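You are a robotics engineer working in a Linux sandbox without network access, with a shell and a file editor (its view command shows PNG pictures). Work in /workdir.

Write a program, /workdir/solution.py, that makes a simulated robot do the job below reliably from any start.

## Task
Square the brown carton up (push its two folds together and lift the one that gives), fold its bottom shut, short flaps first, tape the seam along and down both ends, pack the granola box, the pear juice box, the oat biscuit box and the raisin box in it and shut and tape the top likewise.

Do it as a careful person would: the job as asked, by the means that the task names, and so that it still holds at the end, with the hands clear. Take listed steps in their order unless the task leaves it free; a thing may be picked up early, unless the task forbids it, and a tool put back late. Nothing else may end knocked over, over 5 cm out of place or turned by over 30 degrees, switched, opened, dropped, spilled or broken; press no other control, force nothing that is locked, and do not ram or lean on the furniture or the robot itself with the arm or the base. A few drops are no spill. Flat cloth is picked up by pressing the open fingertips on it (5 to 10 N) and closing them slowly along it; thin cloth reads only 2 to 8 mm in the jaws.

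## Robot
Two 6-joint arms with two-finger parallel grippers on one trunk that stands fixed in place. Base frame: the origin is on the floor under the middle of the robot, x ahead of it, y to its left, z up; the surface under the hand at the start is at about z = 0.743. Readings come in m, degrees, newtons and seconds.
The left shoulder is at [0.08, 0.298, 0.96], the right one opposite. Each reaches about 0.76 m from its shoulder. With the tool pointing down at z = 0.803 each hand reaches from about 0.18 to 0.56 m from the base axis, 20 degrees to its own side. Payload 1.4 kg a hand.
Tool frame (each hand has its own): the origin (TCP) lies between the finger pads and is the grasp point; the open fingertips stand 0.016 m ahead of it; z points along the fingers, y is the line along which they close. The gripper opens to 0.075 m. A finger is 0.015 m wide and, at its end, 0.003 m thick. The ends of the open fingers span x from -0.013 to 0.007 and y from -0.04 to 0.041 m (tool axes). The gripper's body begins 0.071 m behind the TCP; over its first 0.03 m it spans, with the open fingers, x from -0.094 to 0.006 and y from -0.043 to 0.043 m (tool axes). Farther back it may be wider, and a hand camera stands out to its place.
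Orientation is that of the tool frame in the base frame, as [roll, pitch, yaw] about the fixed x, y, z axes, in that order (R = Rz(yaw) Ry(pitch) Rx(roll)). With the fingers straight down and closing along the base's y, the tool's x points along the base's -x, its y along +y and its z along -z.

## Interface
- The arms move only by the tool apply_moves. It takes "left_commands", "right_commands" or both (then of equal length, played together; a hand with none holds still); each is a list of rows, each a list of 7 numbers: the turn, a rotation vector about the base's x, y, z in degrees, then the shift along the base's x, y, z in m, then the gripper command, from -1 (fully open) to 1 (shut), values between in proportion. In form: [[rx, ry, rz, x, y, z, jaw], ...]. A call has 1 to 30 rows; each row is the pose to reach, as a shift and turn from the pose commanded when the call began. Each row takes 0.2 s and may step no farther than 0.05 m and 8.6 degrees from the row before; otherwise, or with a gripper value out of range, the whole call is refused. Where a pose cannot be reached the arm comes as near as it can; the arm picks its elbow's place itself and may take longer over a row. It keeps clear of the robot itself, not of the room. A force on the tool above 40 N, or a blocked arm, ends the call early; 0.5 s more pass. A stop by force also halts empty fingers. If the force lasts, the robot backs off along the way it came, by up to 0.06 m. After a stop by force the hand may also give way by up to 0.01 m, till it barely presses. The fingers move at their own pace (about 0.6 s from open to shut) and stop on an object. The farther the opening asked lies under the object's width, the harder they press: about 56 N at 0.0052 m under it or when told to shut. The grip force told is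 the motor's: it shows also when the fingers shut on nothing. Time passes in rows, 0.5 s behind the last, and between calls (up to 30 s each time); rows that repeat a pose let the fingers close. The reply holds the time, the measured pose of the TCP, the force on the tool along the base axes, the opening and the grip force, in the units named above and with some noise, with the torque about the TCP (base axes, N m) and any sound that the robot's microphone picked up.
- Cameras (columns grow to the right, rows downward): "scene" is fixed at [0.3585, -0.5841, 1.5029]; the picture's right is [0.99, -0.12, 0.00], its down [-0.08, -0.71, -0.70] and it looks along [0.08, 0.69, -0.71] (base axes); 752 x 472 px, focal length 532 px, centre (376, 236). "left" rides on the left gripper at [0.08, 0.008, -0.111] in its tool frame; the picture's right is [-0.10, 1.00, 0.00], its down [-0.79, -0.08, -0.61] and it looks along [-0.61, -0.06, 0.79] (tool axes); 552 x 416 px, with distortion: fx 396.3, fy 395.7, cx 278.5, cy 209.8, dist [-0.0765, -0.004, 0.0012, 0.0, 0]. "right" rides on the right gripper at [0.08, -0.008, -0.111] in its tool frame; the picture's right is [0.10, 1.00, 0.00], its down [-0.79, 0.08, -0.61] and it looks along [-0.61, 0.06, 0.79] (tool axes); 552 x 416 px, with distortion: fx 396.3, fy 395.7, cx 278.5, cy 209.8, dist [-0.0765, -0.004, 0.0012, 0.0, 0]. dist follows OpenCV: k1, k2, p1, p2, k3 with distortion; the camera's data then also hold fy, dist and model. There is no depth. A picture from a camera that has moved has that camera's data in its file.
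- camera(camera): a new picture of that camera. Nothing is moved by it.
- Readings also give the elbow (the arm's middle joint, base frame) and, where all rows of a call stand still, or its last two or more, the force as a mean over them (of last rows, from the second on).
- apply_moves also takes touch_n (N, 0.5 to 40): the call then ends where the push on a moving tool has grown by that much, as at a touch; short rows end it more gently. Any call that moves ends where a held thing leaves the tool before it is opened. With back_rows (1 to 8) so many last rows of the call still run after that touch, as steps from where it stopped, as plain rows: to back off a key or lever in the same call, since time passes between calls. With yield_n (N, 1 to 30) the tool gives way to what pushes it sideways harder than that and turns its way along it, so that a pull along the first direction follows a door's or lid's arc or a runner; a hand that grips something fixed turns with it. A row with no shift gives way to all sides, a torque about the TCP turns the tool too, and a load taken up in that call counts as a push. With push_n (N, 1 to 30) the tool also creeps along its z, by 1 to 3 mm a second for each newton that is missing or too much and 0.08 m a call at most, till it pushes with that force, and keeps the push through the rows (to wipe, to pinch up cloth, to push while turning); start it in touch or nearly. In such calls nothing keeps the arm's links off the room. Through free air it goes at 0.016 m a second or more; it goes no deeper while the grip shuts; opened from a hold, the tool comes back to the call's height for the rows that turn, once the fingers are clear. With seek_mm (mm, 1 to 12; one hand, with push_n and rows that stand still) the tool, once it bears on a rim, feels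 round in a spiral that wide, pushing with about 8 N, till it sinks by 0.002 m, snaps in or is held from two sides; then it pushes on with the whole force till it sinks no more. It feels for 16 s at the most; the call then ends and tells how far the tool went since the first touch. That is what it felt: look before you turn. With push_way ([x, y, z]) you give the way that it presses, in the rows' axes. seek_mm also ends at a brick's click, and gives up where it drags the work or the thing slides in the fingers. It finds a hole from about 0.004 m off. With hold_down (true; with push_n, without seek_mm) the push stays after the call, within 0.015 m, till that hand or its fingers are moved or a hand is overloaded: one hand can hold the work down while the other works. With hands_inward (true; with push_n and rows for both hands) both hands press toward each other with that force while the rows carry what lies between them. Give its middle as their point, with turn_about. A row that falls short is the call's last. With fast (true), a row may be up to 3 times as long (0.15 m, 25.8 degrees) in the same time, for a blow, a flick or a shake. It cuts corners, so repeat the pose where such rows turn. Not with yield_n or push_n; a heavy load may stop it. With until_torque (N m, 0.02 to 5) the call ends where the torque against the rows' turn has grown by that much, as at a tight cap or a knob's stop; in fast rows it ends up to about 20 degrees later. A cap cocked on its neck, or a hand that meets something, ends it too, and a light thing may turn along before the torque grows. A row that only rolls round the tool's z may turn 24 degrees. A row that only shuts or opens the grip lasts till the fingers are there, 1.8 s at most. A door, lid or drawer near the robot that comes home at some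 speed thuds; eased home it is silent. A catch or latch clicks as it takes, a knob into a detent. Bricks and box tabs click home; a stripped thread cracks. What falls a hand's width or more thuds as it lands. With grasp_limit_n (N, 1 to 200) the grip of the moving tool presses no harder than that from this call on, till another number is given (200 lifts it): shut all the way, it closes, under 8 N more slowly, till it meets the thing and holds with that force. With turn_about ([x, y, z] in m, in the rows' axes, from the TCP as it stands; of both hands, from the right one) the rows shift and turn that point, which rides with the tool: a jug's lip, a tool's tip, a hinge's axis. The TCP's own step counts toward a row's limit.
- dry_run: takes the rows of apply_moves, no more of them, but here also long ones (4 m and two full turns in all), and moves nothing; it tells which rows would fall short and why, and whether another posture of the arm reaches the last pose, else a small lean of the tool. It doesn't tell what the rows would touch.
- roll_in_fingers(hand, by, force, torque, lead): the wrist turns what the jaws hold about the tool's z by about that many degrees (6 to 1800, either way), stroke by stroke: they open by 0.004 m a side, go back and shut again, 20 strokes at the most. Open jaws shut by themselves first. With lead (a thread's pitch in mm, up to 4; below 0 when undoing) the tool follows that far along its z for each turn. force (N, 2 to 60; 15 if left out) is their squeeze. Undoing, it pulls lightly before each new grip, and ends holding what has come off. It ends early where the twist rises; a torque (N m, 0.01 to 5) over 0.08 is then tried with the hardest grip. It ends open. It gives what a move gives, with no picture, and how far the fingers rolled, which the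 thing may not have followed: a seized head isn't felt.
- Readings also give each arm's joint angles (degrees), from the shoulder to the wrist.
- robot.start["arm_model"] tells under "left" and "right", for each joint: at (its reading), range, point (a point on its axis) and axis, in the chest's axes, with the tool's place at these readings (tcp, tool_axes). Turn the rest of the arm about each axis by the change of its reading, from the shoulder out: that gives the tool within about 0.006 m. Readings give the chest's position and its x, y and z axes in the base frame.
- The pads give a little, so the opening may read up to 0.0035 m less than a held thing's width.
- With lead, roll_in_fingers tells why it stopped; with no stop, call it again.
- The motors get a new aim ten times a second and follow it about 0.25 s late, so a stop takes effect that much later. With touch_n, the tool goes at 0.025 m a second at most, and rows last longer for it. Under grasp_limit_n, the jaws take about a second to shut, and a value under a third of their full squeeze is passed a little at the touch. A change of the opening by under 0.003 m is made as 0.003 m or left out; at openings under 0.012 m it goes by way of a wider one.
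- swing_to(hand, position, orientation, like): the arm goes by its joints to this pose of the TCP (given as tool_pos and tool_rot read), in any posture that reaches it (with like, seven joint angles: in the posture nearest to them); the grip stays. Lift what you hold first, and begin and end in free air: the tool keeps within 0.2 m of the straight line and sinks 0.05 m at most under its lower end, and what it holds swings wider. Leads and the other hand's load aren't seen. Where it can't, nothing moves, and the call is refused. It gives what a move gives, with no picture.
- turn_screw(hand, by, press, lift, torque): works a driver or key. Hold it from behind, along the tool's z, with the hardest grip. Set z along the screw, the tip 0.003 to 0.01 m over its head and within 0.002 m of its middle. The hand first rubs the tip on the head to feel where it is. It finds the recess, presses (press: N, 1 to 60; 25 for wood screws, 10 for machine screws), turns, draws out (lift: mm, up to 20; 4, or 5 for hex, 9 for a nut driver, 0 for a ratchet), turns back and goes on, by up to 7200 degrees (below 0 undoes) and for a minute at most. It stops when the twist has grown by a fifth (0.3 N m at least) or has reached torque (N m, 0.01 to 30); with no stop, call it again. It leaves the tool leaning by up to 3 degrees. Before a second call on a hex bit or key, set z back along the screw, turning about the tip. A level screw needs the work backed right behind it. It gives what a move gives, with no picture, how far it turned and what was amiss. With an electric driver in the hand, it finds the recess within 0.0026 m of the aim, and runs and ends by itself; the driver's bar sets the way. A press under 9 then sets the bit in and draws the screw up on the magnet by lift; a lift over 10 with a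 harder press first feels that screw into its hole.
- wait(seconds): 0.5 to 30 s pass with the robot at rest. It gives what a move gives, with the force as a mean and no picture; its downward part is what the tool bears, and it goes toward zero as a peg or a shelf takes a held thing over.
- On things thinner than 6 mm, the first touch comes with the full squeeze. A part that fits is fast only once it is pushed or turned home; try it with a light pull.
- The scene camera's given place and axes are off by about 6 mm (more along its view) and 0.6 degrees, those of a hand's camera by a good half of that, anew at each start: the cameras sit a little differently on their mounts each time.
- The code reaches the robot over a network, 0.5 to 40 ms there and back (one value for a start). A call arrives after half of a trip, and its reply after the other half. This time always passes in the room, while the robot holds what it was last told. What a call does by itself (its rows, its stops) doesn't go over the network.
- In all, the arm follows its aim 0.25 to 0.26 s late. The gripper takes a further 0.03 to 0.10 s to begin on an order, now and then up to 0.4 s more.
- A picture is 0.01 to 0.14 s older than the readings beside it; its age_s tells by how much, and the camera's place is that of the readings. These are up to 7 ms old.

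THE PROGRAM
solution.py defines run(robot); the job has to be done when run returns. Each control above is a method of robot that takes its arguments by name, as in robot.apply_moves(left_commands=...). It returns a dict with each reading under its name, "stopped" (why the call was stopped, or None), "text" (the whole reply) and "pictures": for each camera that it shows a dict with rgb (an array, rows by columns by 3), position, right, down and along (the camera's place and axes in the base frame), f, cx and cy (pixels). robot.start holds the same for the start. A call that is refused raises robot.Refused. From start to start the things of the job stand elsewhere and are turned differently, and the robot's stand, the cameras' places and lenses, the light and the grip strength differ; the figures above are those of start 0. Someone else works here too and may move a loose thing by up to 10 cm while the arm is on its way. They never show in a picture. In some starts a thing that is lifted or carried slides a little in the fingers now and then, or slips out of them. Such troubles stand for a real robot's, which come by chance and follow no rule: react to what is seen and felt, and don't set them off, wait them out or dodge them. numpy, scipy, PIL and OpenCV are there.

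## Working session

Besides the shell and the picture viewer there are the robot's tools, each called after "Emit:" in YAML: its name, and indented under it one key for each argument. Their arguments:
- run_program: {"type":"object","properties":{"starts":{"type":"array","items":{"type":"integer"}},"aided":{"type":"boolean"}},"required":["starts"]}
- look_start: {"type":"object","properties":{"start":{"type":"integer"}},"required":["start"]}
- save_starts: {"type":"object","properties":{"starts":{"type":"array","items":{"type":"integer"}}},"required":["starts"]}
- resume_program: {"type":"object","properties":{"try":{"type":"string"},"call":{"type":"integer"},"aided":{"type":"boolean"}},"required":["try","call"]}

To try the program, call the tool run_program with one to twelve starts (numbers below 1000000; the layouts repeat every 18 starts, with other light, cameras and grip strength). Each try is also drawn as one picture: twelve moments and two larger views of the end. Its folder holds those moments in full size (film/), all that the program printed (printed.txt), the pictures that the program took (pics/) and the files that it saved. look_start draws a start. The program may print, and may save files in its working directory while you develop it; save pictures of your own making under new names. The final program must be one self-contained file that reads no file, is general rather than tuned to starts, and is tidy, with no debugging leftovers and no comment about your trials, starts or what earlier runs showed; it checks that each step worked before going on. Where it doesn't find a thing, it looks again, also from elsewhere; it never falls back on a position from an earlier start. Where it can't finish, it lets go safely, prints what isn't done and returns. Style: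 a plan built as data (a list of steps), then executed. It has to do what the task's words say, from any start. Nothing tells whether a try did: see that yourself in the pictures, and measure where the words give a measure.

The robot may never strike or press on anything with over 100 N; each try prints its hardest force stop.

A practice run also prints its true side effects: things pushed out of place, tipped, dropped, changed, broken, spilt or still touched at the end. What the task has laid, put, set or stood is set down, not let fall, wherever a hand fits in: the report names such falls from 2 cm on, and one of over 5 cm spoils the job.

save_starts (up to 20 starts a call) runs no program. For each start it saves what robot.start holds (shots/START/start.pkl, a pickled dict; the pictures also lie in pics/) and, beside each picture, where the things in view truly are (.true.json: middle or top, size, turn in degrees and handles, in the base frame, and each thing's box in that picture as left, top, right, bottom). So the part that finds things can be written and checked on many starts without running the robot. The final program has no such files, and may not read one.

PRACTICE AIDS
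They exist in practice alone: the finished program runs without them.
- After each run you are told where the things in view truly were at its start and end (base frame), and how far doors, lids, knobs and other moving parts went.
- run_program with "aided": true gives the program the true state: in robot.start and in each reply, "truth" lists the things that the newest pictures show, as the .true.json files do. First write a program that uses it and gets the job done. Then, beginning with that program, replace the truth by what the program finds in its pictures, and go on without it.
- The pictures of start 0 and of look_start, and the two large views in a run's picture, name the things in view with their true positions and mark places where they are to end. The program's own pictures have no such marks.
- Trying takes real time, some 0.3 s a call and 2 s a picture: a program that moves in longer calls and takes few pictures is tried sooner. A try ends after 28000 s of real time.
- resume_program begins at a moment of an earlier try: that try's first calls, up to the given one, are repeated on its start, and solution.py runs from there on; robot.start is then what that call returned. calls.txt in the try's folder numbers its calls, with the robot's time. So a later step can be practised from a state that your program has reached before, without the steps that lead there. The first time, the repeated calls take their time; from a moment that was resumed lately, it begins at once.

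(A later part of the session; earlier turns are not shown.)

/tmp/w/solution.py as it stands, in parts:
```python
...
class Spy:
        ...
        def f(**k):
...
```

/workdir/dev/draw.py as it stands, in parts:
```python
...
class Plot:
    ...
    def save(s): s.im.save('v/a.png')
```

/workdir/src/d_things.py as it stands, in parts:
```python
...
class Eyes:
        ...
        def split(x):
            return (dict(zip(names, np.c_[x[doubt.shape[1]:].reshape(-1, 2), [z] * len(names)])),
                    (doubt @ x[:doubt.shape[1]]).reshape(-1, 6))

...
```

View /workdir/v/a.png

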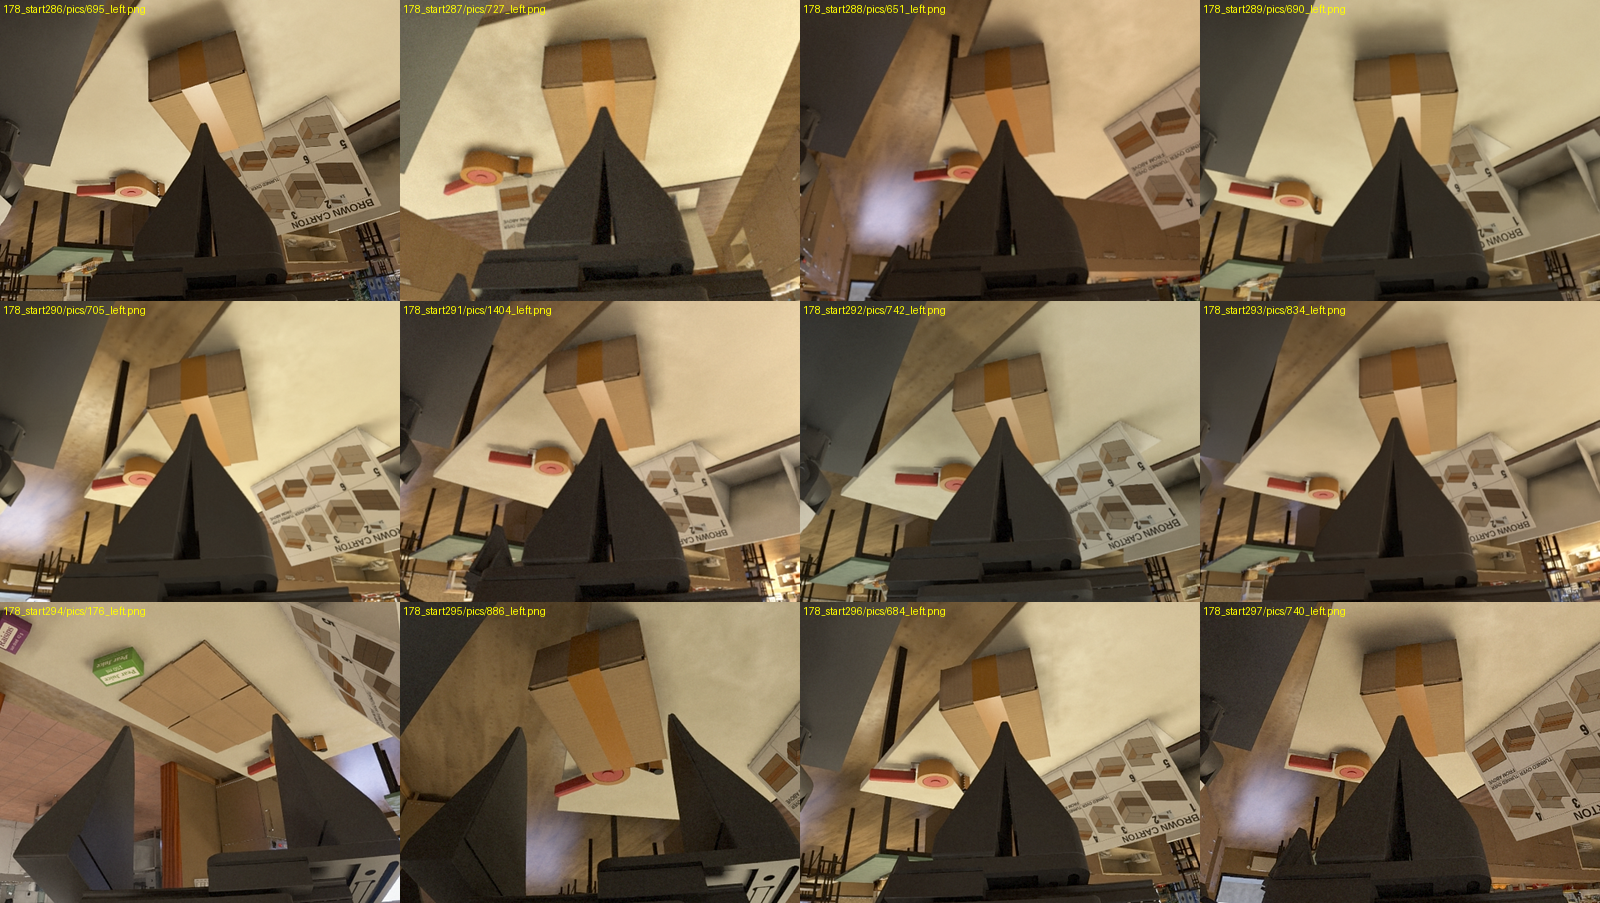

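View /workdir/v/b.png

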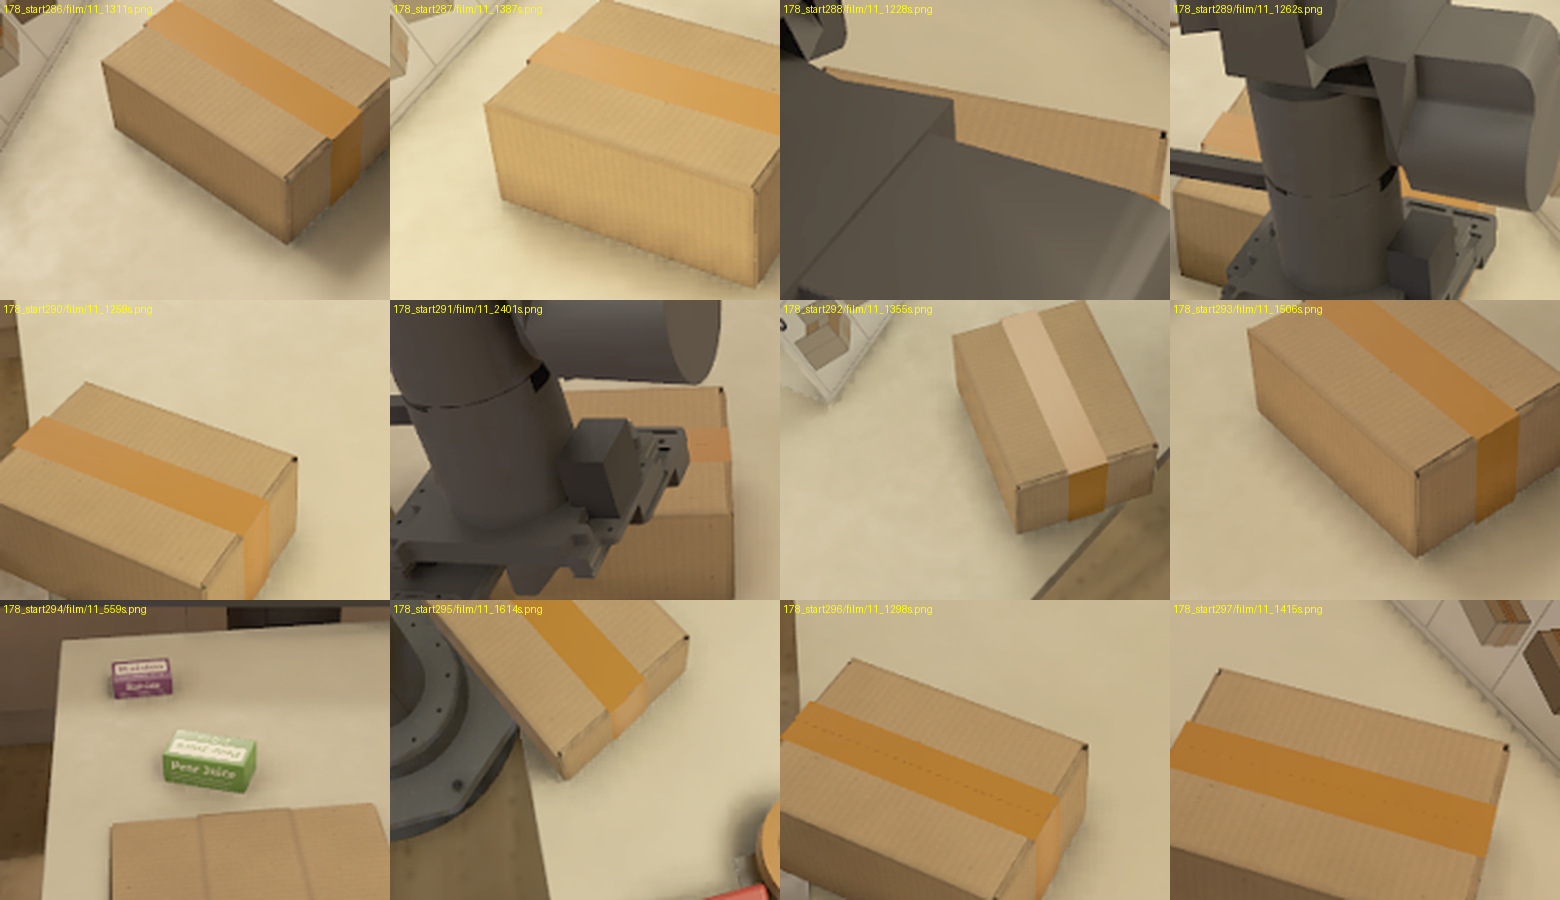

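View /workdir/runs/178_start294/film.png

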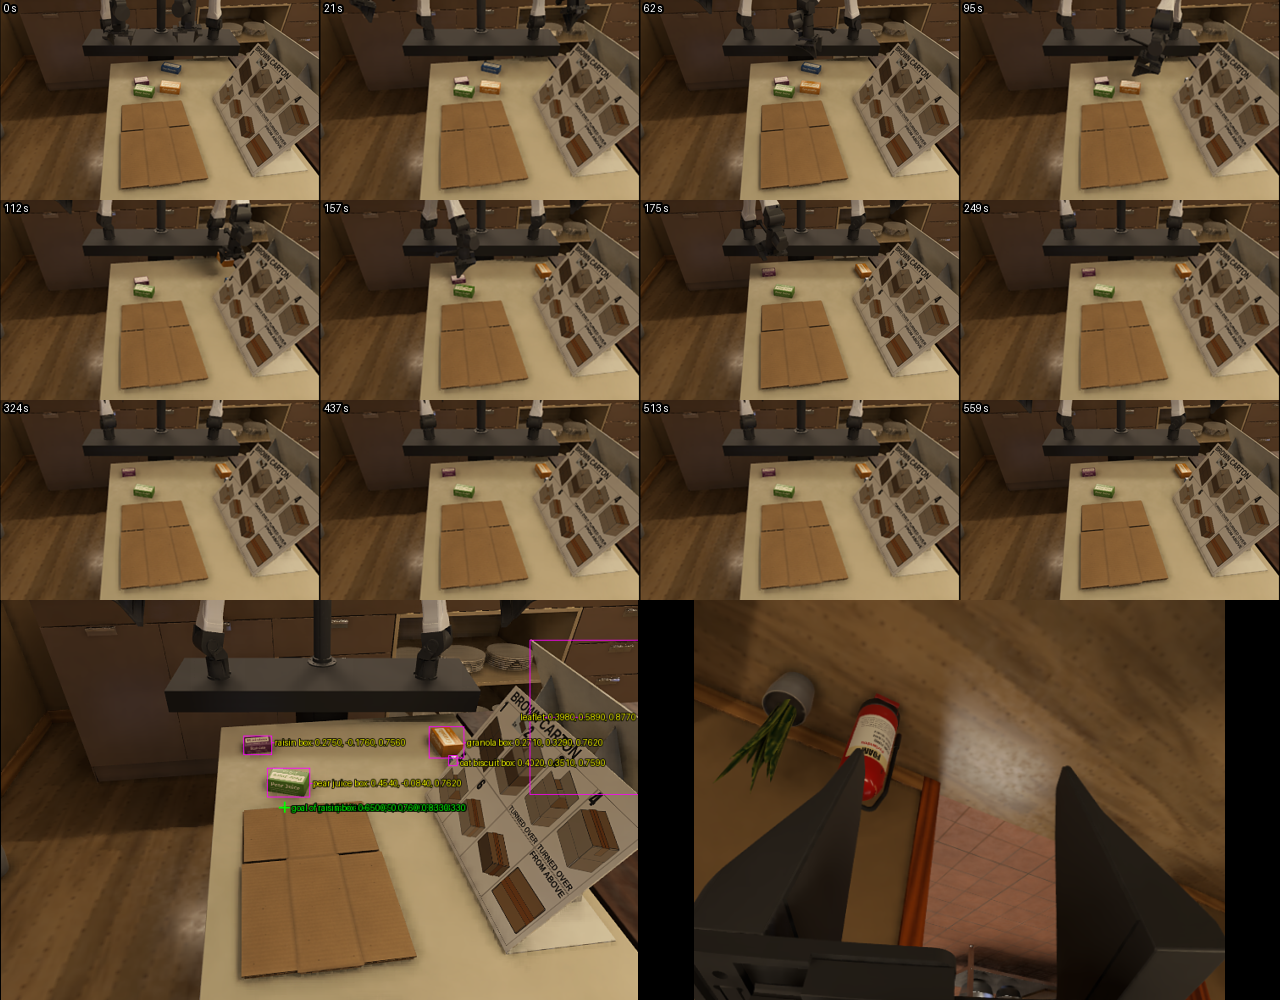

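```bash
cd /workdir && cat pf.py; cat src/n_pack.py | sed -n 1,200p | grep -n "def " ; cat src/y_plan.py; grep -n "stop\|left the\|thud" runs/178_start291/calls.txt | cut -c1-160 | head; sed -n 1,4p runs/178_start291/calls.txt | cut -c1-200
```

```text
import sys,glob
from PIL import Image,ImageDraw
# pf.py run_start cols scale c1 c2-c3 ... : pictures of a final-build run by CALL number
d='runs/%s'%sys.argv[1].replace('_','_start'); F=sorted(glob.glob(d+'/pics/*png'),key=lambda f:int(f.split('/')[-1].split('_')[0]))[3:]
C=[l.split() for l in open(d+'/calls.txt')]; C=[c for c in C if c[3]=='camera']
W={i for a in sys.argv[4:] for i in range(int(a.split('-')[0]),int(a.split('-')[-1])+1)}
I=[(c,f) for c,f in zip(C,F) if int(c[0]) in W]; c=int(sys.argv[2]); s=float(sys.argv[3]); w,h=int(552*s),int(416*s)
M=Image.new('RGB',(w*c,h*-(-len(I)//c)))
for k,(call,f) in enumerate(I):
    im=Image.open(f).convert('RGB')
    if im.width>552: im=im.crop((63,0,689,472))
    im=im.resize((w,h),Image.LANCZOS).point(lambda x:255*(x/255)**.8); ImageDraw.Draw(im).text((2,2),'call %s %ss %s'%(call[0],call[1],f.split('/')[-1]),fill='cyan'); M.paste(im,(k%c*w,k//c*h))
M.save('v/a.png')
5:def pivot_hold(bench, carton):
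28:def turn_over(bench):
54:def in_slot(box, slot):
60:def on_table(carton, packed):
64:def way_in(carton, box, grasp, swing):
76:def ease_of_packing(bench, carton, box):
85:def room_to_pack(bench, carton):
96:def share_inside(bench, name):
110:def account_for(bench, name, let_go_inside):
117:def put_in(bench, box, way):
135:def pack_a_box(bench):
146:    def best_grasp(*boxes):


# ---------------------------------------------------------------- the plan

ATTEMPTS = 10
MOST_DARING = 0.012       # about as much as the balls that cover an arm stand off it


def back_off(bench, hand):
    """Draw a hand out of whatever it is at, always toward more room."""
    robot = bench.robot
    obstacles = bench.surroundings(*bench.held) + (bench.carton.blocks(solid=False) if bench.carton else [])
    aims = [robot.aim(hand).shifted(ZERO)]
    ways = unit(vec(*combinations((-1, 0, 1), (-1, 0, 1), (0.1, 1))))
    for _ in range(8):
        options = aims[-1].shifted(0.025 * ways)
        spare = robot.comfort(hand, [(options, obstacles, robot.arms[OTHER[hand]].q)])
        best = np.argmax(spare + 0.01 * ways @ (UP - options.R[:, 2]) - (robot.arms[hand].joints(options)[1] < 0))
        if robot.arms[hand].joints(options[best])[1] < 0:
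            break
        aims.append(options[best])
        if spare[best] > 0.055:
            break
    robot.relax(hand)
    robot.move(step=0.012, **{hand: aims})


def recover(bench):
    """After a mishap: draw back, put down what is still held, and find what has moved."""
    robot, carton = bench.robot, bench.carton
    packing = carton and carton.based and not carton.tip
    inside = packing and norm(robot.place('left') - carton.centre) < 0.14 and carton.footprint().distance(robot.place('left')) < 0
    for hand, arm in robot.arms.items():
        if not arm.weight and 0.001 < robot.opening(hand) < 0.045:
            robot.grip(**{hand: robot.opening(hand) + 0.03})
        back_off(bench, hand)
    for name, (hand, grasp) in list(bench.held.items()):
        if robot.opening(hand) > 0.015:
            put_down(bench, hand, grasp, bench.things[name])
        else:
            let_go(bench, name)
            if name in BOXES and packing:
                account_for(bench, name, inside)
            else:
                bench.search(name)
    if carton:
        unsure = [name for name, angle in carton.flaps.items() if angle < 75 and not carton.tip]
        bench.look(guesses=[carton, carton.sprung()], flaps=unsure)


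def look_round(bench):
    bench.survey()


def clear_hands(bench):
    robot = bench.robot
    for name, (hand, _) in list(bench.held.items()):
        lower(robot, hand, robot.aim(hand).shifted((bench.z + 0.02 - robot.aim(hand).tcp[2]) * UP))
        let_go(bench, name)
        back_off(bench, hand)
    robot.travel(bench.obstacles(), FULL_OPENING, **{hand: bench.resting(hand) for hand in SIDE})


PLAN = [('look the table over', look_round),
        ('square the carton up', square_up),
        ('draw the tape gun within reach', draw_gun_near),
        ('stand the carton up, bottom uppermost', stand_up),
        ('fold the short bottom flaps', fold_short_flaps),
        ('fold the long bottom flaps', fold_long_flaps),
        ('tape the bottom', tape_seam),
        ('turn the carton over', turn_over),
        *(('pack a box', pack_a_box) for _ in BOXES),
        ('fold the short top flaps', fold_short_flaps),
        ('fold the long top flaps', fold_long_flaps),
        ('tape the top', tape_seam),
        ('put the tape gun back', put_gun_back),
        ('draw the hands clear', clear_hands)]


def works(bench, what, action):
    try:
        action(bench)
    except (Failed, ValueError, bench.robot.api.Refused) as mishap:
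        print(f'{what}: {mishap}')
        if isinstance(mishap, Cramped):
            bench.robot.daring = min(bench.robot.daring + 0.003, MOST_DARING)
        return False
    return True


def carry_out(bench, what, action):
    bench.robot.daring = bench.robot.berth = 0.0
    for _ in range(ATTEMPTS):
        if works(bench, what, action):
            return True
        if not any(works(bench, 'recover', recover) for _ in range(3)):
            break
    return False


def run(robot):
    bench = Bench(robot)
    for i, step in enumerate(PLAN):
        if not carry_out(bench, *step):
            works(bench, *PLAN[-1])
            print('Not done:', '; '.join(what for what, _ in PLAN[i:-1]))
            return
1 3.2 s apply_moves
2 3.2 s camera
3 3.3 s camera
4 3.3 s camera
```

```bash
cd /workdir && cat src/f_bench.py
```

```text
# ---------------------------------------------------------------- the bench: what is where

NOMINAL_TABLE = 0.74
CAMERAS = ('left', 'right', 'scene')
# The stops of a look round: where the left and the right arm point, and how far the wrists are bent down.
TOUR = [(50, 45, 85), (20, 15, 85), (-10, -20, 85), (-35, -55, 85), (-60, -85, 85), (35, -120, 86),
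        (15, -55, 62), (-20, -10, 62), (-42, 30, 85)]


class Bench:
    """The robot, its eyes and what they have found."""

    def __init__(self, api):
        self.robot, self.eyes = Robot(api), Eyes()
        self.things, self.table, self.carton, self.gun_home = {}, None, None, None
        self.z = NOMINAL_TABLE
        self.last_seen = None                      # the carton as the latest pictures showed it
        self.held = {}                             # for a thing in the jaws: the hand and its grasp
        self.strip_laid = False                    # whether a strip of tape is on and has yet to be looked over
        self.packed = {}                           # the boxes in the carton, in the carton's axes

    def imagined(self, *boxes):
        """A copy to try things out on, with no boxes on the table but those given."""
        bench = copy.copy(self)
        bench.robot = copy.copy(self.robot)
        bench.robot.arms = {hand: copy.copy(arm) for hand, arm in self.robot.arms.items()}
        bench.things = {thing.name: thing for thing in (*self.things.values(), *boxes)
                        if thing.name not in BOXES or any(thing is box for box in boxes)}
        return bench

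    def loose_boxes(self):
        return sorted((self.things[name] for name in BOXES if name in self.things),
                      key=lambda box: norm(box.place - ARM_BASE['left']))

    def free_round(self, carton, on_table=True):
        """How far a carton stays from the things on the table and from toppling off it."""
        feet = carton.place + turned(Rz(carton.yaw), direction(np.arange(0, 360, 90)) * vec(0.07, carton.half_extent()[1], 0))
        return min(self.table.inset(feet).min() + 0.01 if on_table else 1.0,
                   distance_to(self.surroundings()[1:], carton.outline() + 0.02 * UP).min())

    def surroundings(self, *without):
        """Blocks for the table and the things on it, apart from the carton."""
        top = Block(vec(0.5, 0, self.z - 0.25), np.eye(3), vec(3, 3, 0.5), touchable=True)
        return [top] + [block for name, thing in self.things.items() if name not in without for block in thing.blocks()]

    def obstacles(self, *without):
        carton = self.carton.blocks() if self.carton else []
        return self.surroundings(*without) + [replace(block, touchable=False) for block in carton]

    def view(self, camera):
        robot = self.robot
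        balls = [np.c_[arm.balls(arm.q)[:2]] for hand, arm in robot.arms.items() if hand != camera]
        hand = (inverse(camera, *robot.reading(camera))[0], robot.opening(camera)) if camera in SIDE else ()
        view = View(camera, robot.picture(camera), np.vstack(balls), *hand)
        view.tones -= self.eyes.white[camera]
        self.eyes.adjust(view)
        return view

    def lookout(self, hand, target, aside=0.0):
        """A pose high above the table from which a hand's camera sees the target past its fingers."""
        azimuth = heading(target - ARM_BASE[hand]) + aside
        arm = self.robot.arms[hand]
        aims = arm.aim_at(really(hand, vec(azimuth, -15, np.arange(72, 114, 3), 85, 0, 0), arm.offsets))
        sight = unit(target - aims.p - aims.R @ CAMERA)
        return aims[np.argmax(np.sum(sight * (aims.R @ vec(-0.48, 0, 0.88)), axis=-1))]

    def resting(self, hand):
        return self.lookout(hand, vec(0.3, 0.65 * SIDE[hand], self.z))

    def tour(self, obstacles):
        """Pictures of the whole table, each time from slightly different places."""
        robot, views, aside = self.robot, [], self.robot.random.uniform(-5, 5)
        for stop, (*azimuths, wrist) in enumerate(TOUR):
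            robot.travel(obstacles, 0.0, **{hand: robot.arms[hand].aim_at(vec(azimuth + aside, -8, 103, wrist, 0, 0))
                                            for hand, azimuth in zip(SIDE, azimuths)})
            views += [self.view(camera) for camera in (SIDE if stop % 4 else CAMERAS)]
        return views

    def survey(self):
        """Look the whole table over, and learn how the cameras and the hands are off."""
        self.eyes = Eyes()
        things, self.table = self.eyes.survey(self.tour(self.obstacles()), self.z)
        missing = [name for name in (FLAT, GUN, *BOXES) if name not in things]
        if missing:
            raise Failed(f'not found: {", ".join(missing)}')
        flat = things.pop(FLAT)
        self.things, self.z, self.gun_home = things, flat.place[2], things[GUN]
        self.carton = self.last_seen = Carton(flat.place, wrap(flat.yaw + 90))
        self.robot.table = self.table
        for hand, arm in self.robot.arms.items():
            arm.offsets = self.eyes.faults[hand][6:]
            arm.start_from(arm.command.p, arm.command.R)

    def fit_carton(self, views, guess, doubt):
        if not guess.flat:
            return guess.fitted(views, doubt, self.eyes.doubt(views))
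        (flat,), fit = self.eyes.fit_things(views, [Thing(FLAT, guess.place, guess.yaw - 90)], doubt[:2])
        return replace(guess, place=flat.place, yaw=flat.yaw + 90), fit

    def glance(self, doubt, guesses=None, flaps=()):
        """Find the carton in pictures taken from where the hands are; the flaps named may stand at any angle."""
        def best(attempts, credit=1.0):
            for attempt in attempts:
                carton, fit = self.fit_carton(views, *attempt)
                results.append((credit * fit.evidence * fit.support, carton, fit))
            return max(results, key=lambda result: result[0])[1:]

        views, results = [self.view(camera) for camera in CAMERAS], []
        guesses = (guesses or [self.carton]) + ([] if self.last_seen.tip == self.carton.tip else [self.last_seen])
        carton, fit = best((guess, doubt) for guess in guesses)
        for reach, guess in itertools.product((0.07, 0.15), {guess.tip: guess for guess in guesses[::-1]}.values()):
            if fit.support < (0.62 if carton.flat else 0.5):
                carton, fit = best((replace(guess.moved(reach * vec(x, y, 0)), yaw=guess.yaw + 20 * turn), (0.025, 10, *doubt[2:]))
                                   for x, y, turn in itertools.product((-1, 0, 1), repeat=3))
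        for name in flaps:
            carton, fit = best([(carton.folded(**{name: angle}), (0.004, 1, 1, 5)) for angle in np.arange(-15.0, 91, 15)], 0.96)
        if fit.support < 0.38:
            raise Failed('the carton does not look as expected')
        self.carton = self.last_seen = replace(carton, place=carton.place * LEVEL + self.z * UP)
        for view, error in zip(views, fit.errors):
            view.correct(error)
        return views, fit

    def look(self, doubt=(0.02, 6, 2, 6), guesses=None, flaps=()):
        """Draw both hands back and find the carton."""
        self.robot.travel(self.obstacles(), FULL_OPENING, **{hand: self.lookout(hand, self.carton.centre) for hand in SIDE})
        return self.glance(doubt, guesses, flaps)

    def spot(self, name, views):
        """Whether a thing is found in some pictures."""
        known = self.things[name]
        for view in views:
            view.ignore(self.carton.panels()[:0 if self.carton.flat else None])
        thing = self.eyes.locate(views, known, self.z)
        if thing:
            self.things[name] = replace(thing, place=thing.place * LEVEL + self.z * UP,
                                        yaw=known.yaw + wrap(thing.yaw - known.yaw, 360 if name == GUN else 180))
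        return thing is not None

    def search(self, name):
        """Whether a thing is found anywhere on the table."""
        self.things[name] = replace(self.things[name], tumbled=True)
        return self.spot(name, self.tour(self.obstacles(name)))
```

```bash
cd /workdir && sed -n 90,170p src/n_pack.py; python3 - <<'E'
C=[l.split() for l in open('runs/178_start291/calls.txt')]
s=''.join('c' if c[3]=='camera' else '.' for c in C)
import re
for m in re.finditer(r'ccc\.+cc\.+cc\.+cc\.+ccc\.+cc\.+cc\.+cc\.+ccc',s): print(m.start()+1,m.end(),C[m.start()][1])
E
```

```text
        bench.packed = {**bench.packed, slot: box}
        if spare[-1] < 0:
            break
    return 2 * min(spare)


def share_inside(bench, name):
    """The share of the carton's floor on which a box's colour shows from above."""
    carton = bench.carton
    side, swivel = combinations((-90, 90), (0, -20, 20))
    R = slant(carton.yaw + side + swivel, 120)
    aims = Aim(carton.at(0, 0, 0.31) - R @ CAMERA, R, point=ZERO)
    spare = bench.robot.comfort('left', [(aims, bench.surroundings())], FULL_OPENING)
    above = aims[np.argmax(np.minimum(spare, ENOUGH))]
    bench.robot.travel(bench.obstacles(), FULL_OPENING, left=above, right=bench.resting('right'))
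    view = bench.view('left')
    x, y = combinations(np.linspace(-0.45, 0.45, 40), np.linspace(-0.47, 0.47, 56))
    return looks_like(name, sample(view.tones, view.project(carton.at(x * WIDTH, y * LENGTH, -0.015))[None]), SHADED_COLOUR).mean()


def account_for(bench, name, let_go_inside):
    """Note a box that has left the jaws as packed, unless it lies on the table or is lost; tells whether it is packed."""
    if share_inside(bench, name) > 0.008 or (not bench.search(name) and let_go_inside):
        bench.packed[name] = in_slot(bench.things.pop(name), SLOTS[len(bench.packed)])
    return name in bench.packed


def put_in(bench, box, way):
    """Take a held box along a way into the carton, let it go there and draw the hand out."""
    robot, carton = bench.robot, bench.carton
    robot.travel(bench.surroundings(box.name) + carton.blocks(solid=False), pace=0.8, left=way[0])
    robot.settle('left')
    robot.move(step=0.015, turn=4, left=way[1:-1])
    robot.settle('left')
    lower(robot, 'left', way[-1])
    if robot.place('left')[2] > way[-1].p[2] + 0.018:
        off_the_wall = -0.012 * np.sign(box.place[1]) * carton.R[:, 1]
        robot.move(step=0.01, left=way[-2].shifted(off_the_wall))
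        lower(robot, 'left', way[-1].shifted(off_the_wall))
    if norm(robot.place('left') - robot.aim('left').p) > 0.03:
        raise Failed(f'the {box.name} does not get down into the carton')
    let_go(bench, box.name, box.size[1] + 0.009)
    robot.move(step=0.02, left=way[-2::-1])


def pack_a_box(bench):
    """Pack whichever box is the easiest to take."""
    robot = bench.robot
    if not bench.loose_boxes():
        return
    bring_carton(bench, (0.41, -0.03, -40), room_to_pack)
    carton, slot = bench.carton, SLOTS[len(bench.packed)]
    inside = {box.name: ease_of_packing(bench, carton, in_slot(box, slot)) for box in bench.loose_boxes()}
    if max(map(np.max, inside.values())) <= 0.003:
        raise Cramped('there is no room for the hand in the carton')

    def best_grasp(*boxes):
        ways = [way for box in boxes for way in both_ways(box)]
        spare = np.array([np.minimum(ease_of_grasps(bench, way), inside[way.name]) for way in ways])
        awkward = (np.abs(SWINGS)[:, None] + np.abs(BOX_LEAN - 30) - 400 * BOX_OFFSET) / 30000
        way, swing, grasp = np.unravel_index(np.argmax(spare - awkward), spare.shape)
        return (ways[way], box_grasps(ways[way])[grasp], SWINGS[swing]) if spare.max() > 0.003 else None

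    if not best_grasp(*bench.loose_boxes()):
        if not any(move_box(bench, name, best_grasp) for name in inside):
            shift_carton(bench, carton.moved(-0.15 * bench.table.R[:, 1]))
            move_box(bench, bench.loose_boxes()[0].name, lambda moved: moved.place[1] > 0.14)
            raise Failed('the carton was in the way of a box')
        bench.look()
        if miss_between(bench.carton, carton) > 0.025 or not best_grasp(*bench.loose_boxes()):
            raise Failed('the carton has been moved')
    box, grasp, swing = best_grasp(*bench.loose_boxes())
    bench.things[box.name] = box
    pick_up(bench, 'left', box.name, grasp)
    put_in(bench, in_slot(box, slot), way_in(bench.carton, in_slot(box, slot), grasp, swing))
    if not account_for(bench, box.name, True):
        raise Failed(f'the {box.name} is not in the carton')
    bench.look()
2 30 3.2
345 373 624.5
402 430 701.7
459 487 786.8
498 526 839.4
566 594 946.0
605 633 998.7
644 672 1052.1
```

View /workdir/runs/178_start291/film.png

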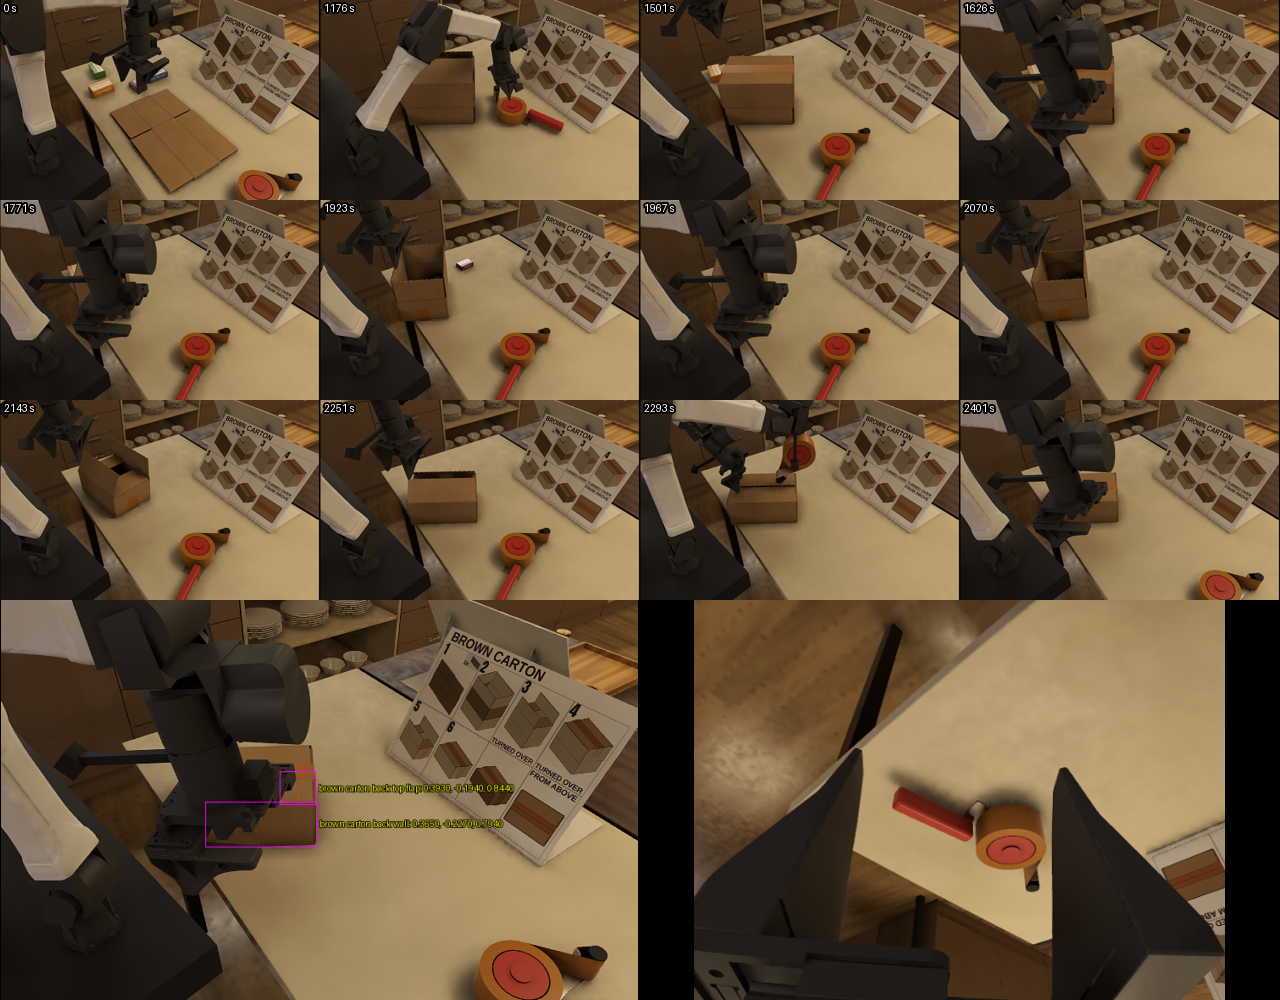

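```bash
cd /workdir && python3 pf.py 178_291 6 0.5 345-401
```

```text
(no output)
```

View /workdir/v/a.png

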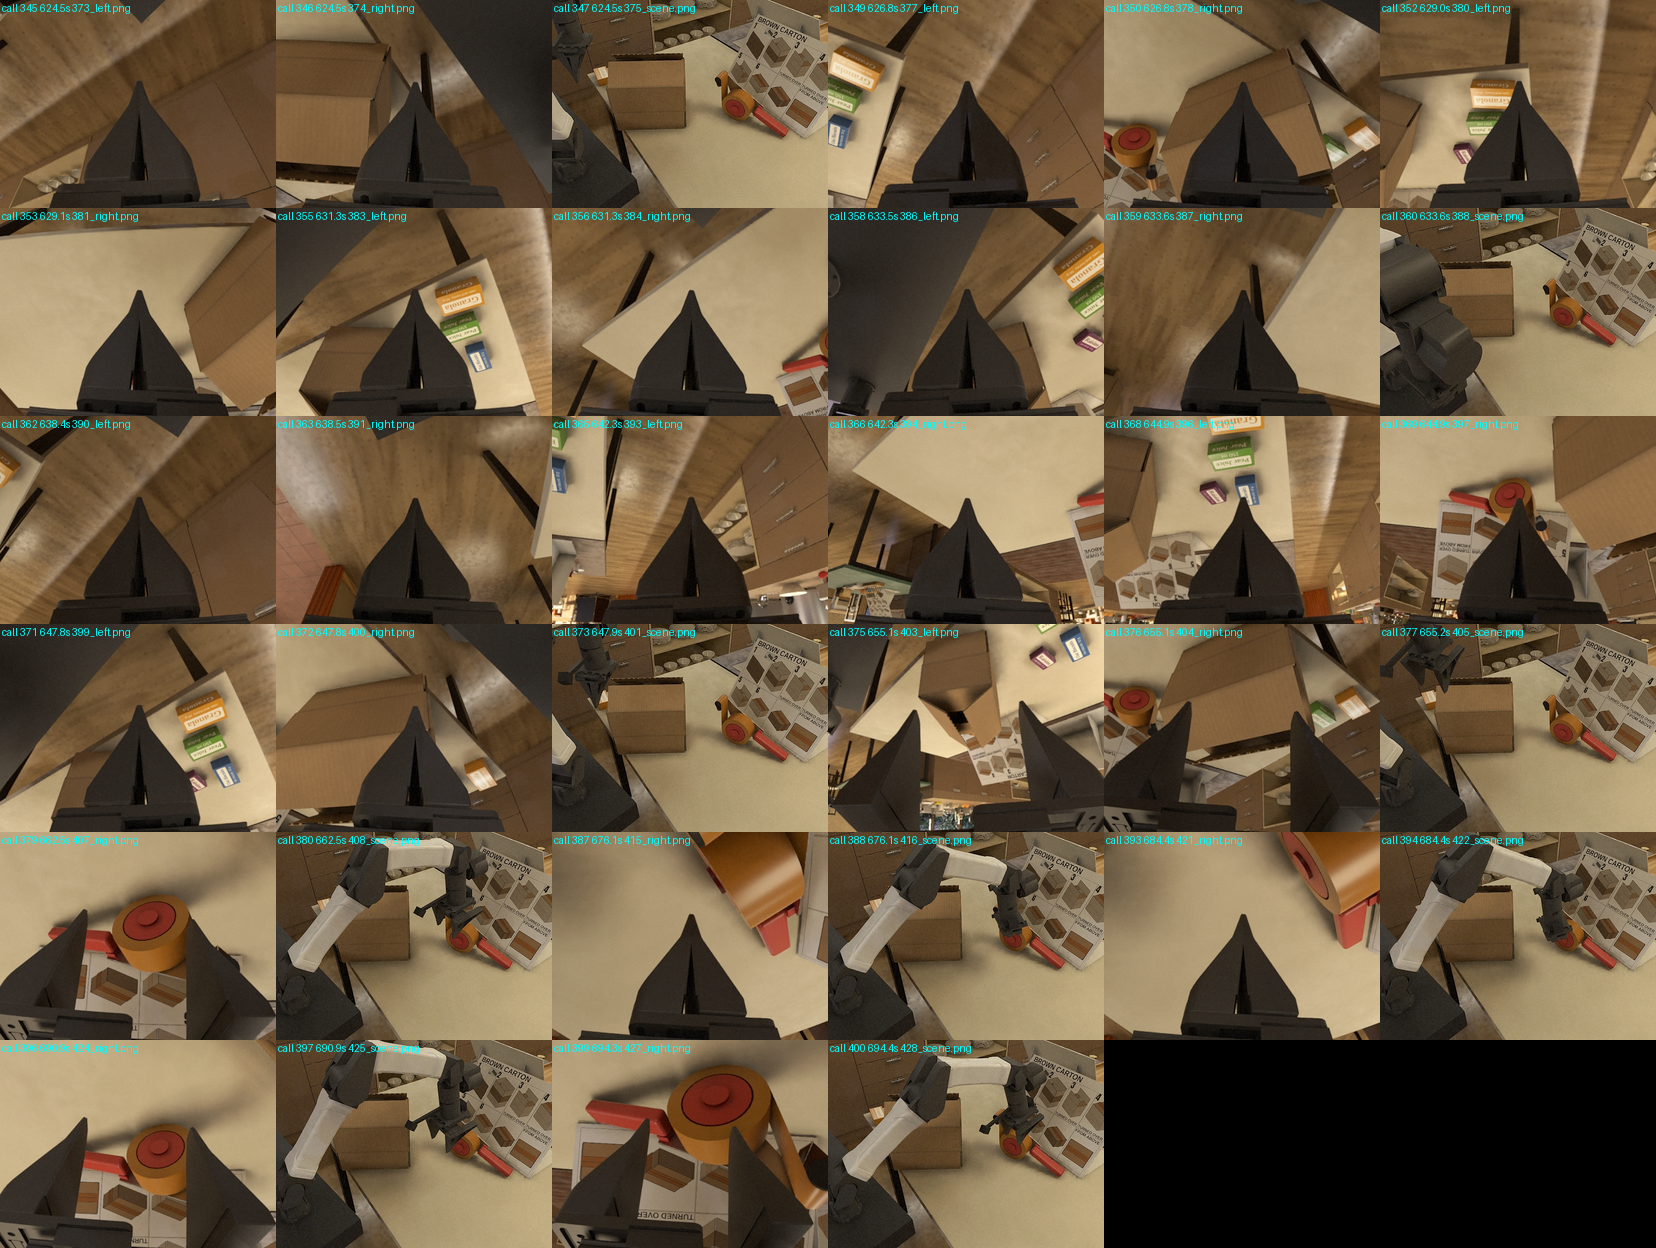

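```bash
cd /workdir && cat > ins.py <<'E'
import sys,glob
from PIL import Image,ImageDraw
D=sorted(glob.glob('runs/%s_start*'%sys.argv[1])); w,h=400,301; M=Image.new('RGB',(4*w,h*-(-len(D)//4)))
for k,d in enumerate(D):
    F=sorted(glob.glob(d+'/pics/*png'),key=lambda f:int(f.split('/')[-1].split('_')[0]))[3:]
    A=[l.split() for l in open(d+'/calls.txt')]; I=[i for i,c in enumerate(A) if c[3]=='camera']
    S=[f for i,f in zip(I,F) if 'left' in f and i-1 not in I and i+1 not in I]
    if not S: continue
    im=Image.open(S[-1]).convert('RGB').resize((w,h),Image.LANCZOS).point(lambda x:255*(x/255)**.55); ImageDraw.Draw(im).text((2,2),S[-1][5:],fill='cyan'); M.paste(im,(k%4*w,k//4*h))
M.save('v/a.png')
E
python3 ins.py 178
```

```text
(no output)
```

View /workdir/v/a.png

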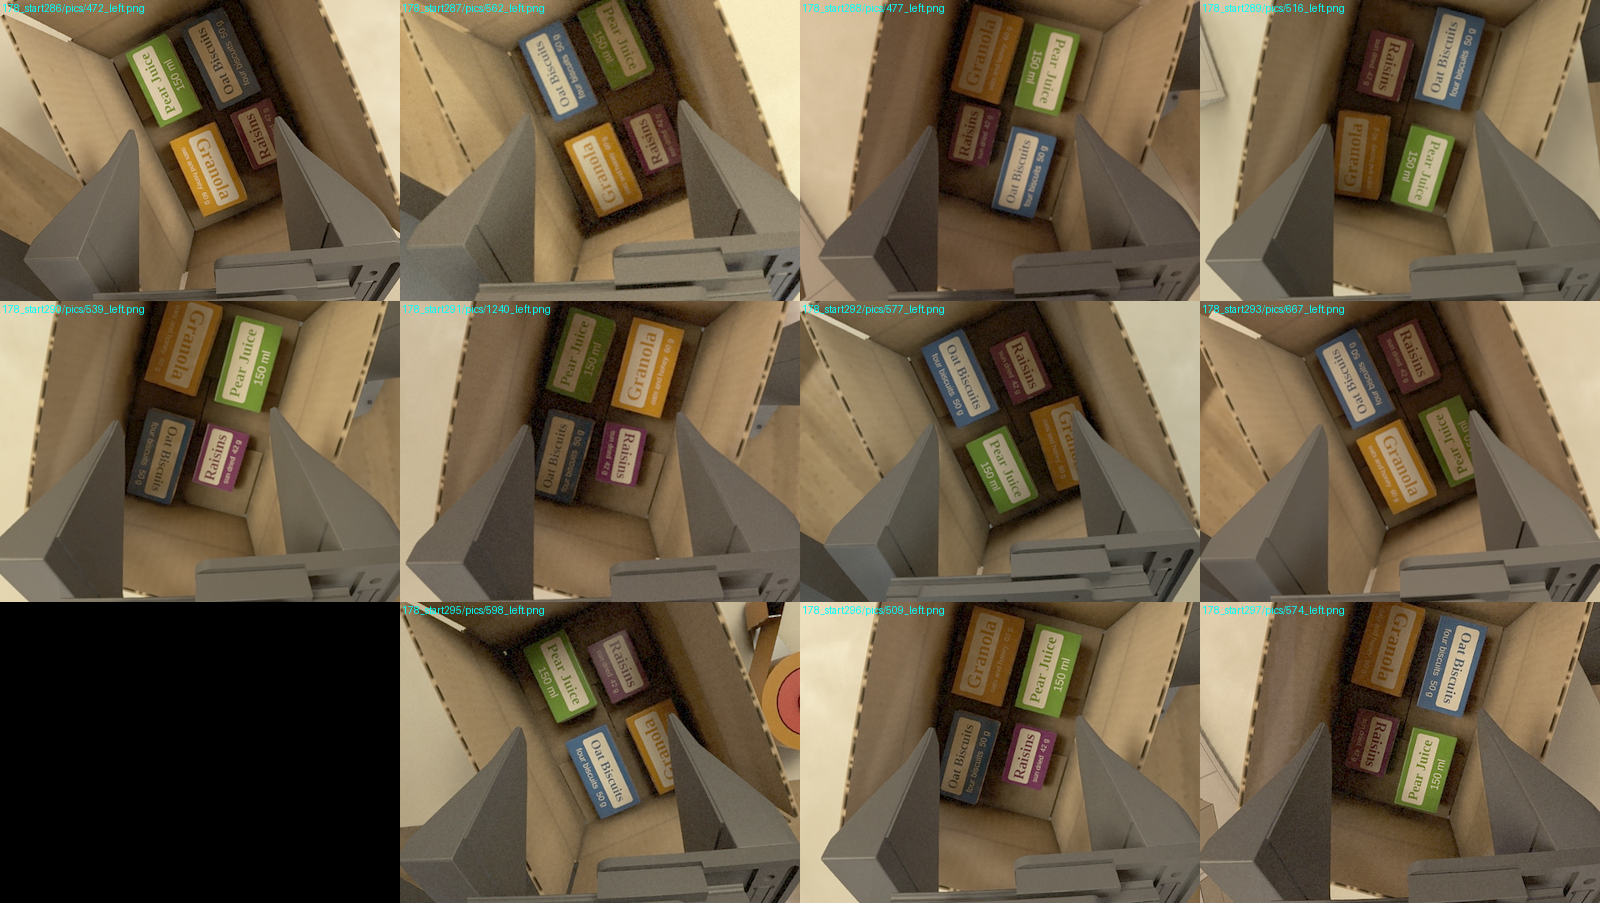

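```bash
cd /workdir && cmp solution.py old/final_178.py && echo same; grep -n -i -E "truth|open\(|pickle|\.json|imwrite|\.save|debug|trial|start [0-9]|run [0-9]|todo" solution.py | head; grep -n "print(" solution.py; head -24 solution.py; python3 - <<'E'
import glob
from PIL import Image,ImageDraw
S=(287,288,289,291,297); w,h=376,236; M=Image.new('RGB',(4*w,h*len(S)))
for r,s in enumerate(S):
    F=sorted(glob.glob('runs/178_start%d/pics/*png'%s),key=lambda f:int(f.split('/')[-1].split('_')[0]))
    for k,f in enumerate([f for f in F if 'scene' in f][-3:]+sorted(glob.glob('runs/178_start%d/film/11_*'%s))):
        im=Image.open(f).convert('RGB').resize((w,h),Image.LANCZOS).point(lambda x:255*(x/255)**.8); ImageDraw.Draw(im).text((2,2),f[5:],fill='cyan'); M.paste(im,(k*w,r*h))
M.save('v/a.png')
E
```

```text
same
700:def agree(slopes, found, weight, trials, blurs):
701:    """Pull trial solutions toward the nearest steps in tone; gives the best one and how well each piece fits."""
703:        miss = found - (trials @ slopes.T)[..., None]
706:        score = np.log(0.25 + np.minimum(total, 1)).sum(axis=1) - 0.5 * np.sum(trials ** 2, axis=1)
710:        trials = np.linalg.solve(normal, (np.sum(trust * found, axis=-1) @ slopes)[..., None])[..., 0]
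711:    return trials[0], np.minimum(total[keep[0]], 1)
1491:def spring_open(robot, stages):
1524:        spring_open(robot, stages)
1165:    def footprint(self):
2097:    others = bench.surroundings(GUN)[1:] + [bench.carton.footprint()]
2308:    others = bench.surroundings(box.name)[1:] + [bench.carton.footprint()]
2713:    inside = packing and norm(robot.place('left') - carton.centre) < 0.14 and carton.footprint().distance(robot.place('left')) < 0
2765:        print(f'{what}: {mishap}')
2787:            print('Not done:', '; '.join(what for what, _ in PLAN[i:-1]))
import copy
import functools
import itertools
import math
import re
from dataclasses import dataclass, field, replace

import cv2
import numpy as np
from scipy import linalg, optimize
from scipy.spatial.transform import Rotation


class Failed(Exception):
    """A step did not work."""


class Cramped(Failed):
    """No way to do a step leaves enough room to spare."""


# ---------------------------------------------------------------- geometry
# Lengths are in metres, angles in degrees. Most functions also take whole arrays of candidates.
```

View /workdir/v/a.png

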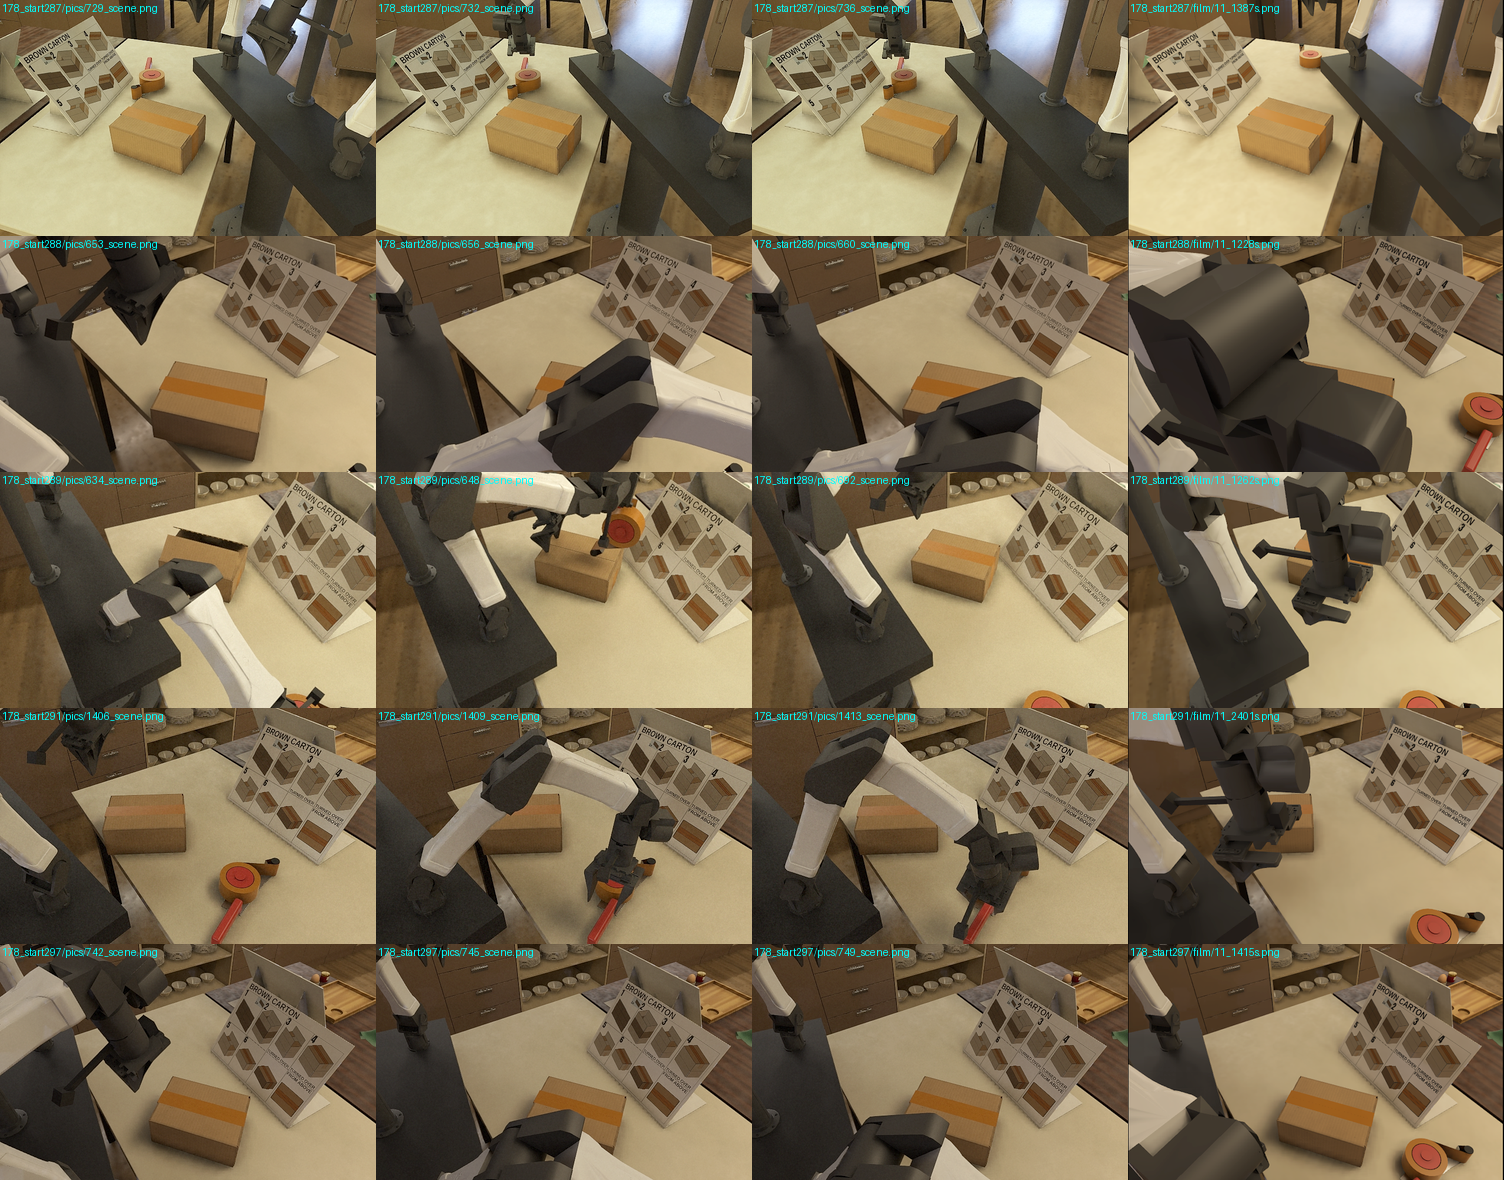

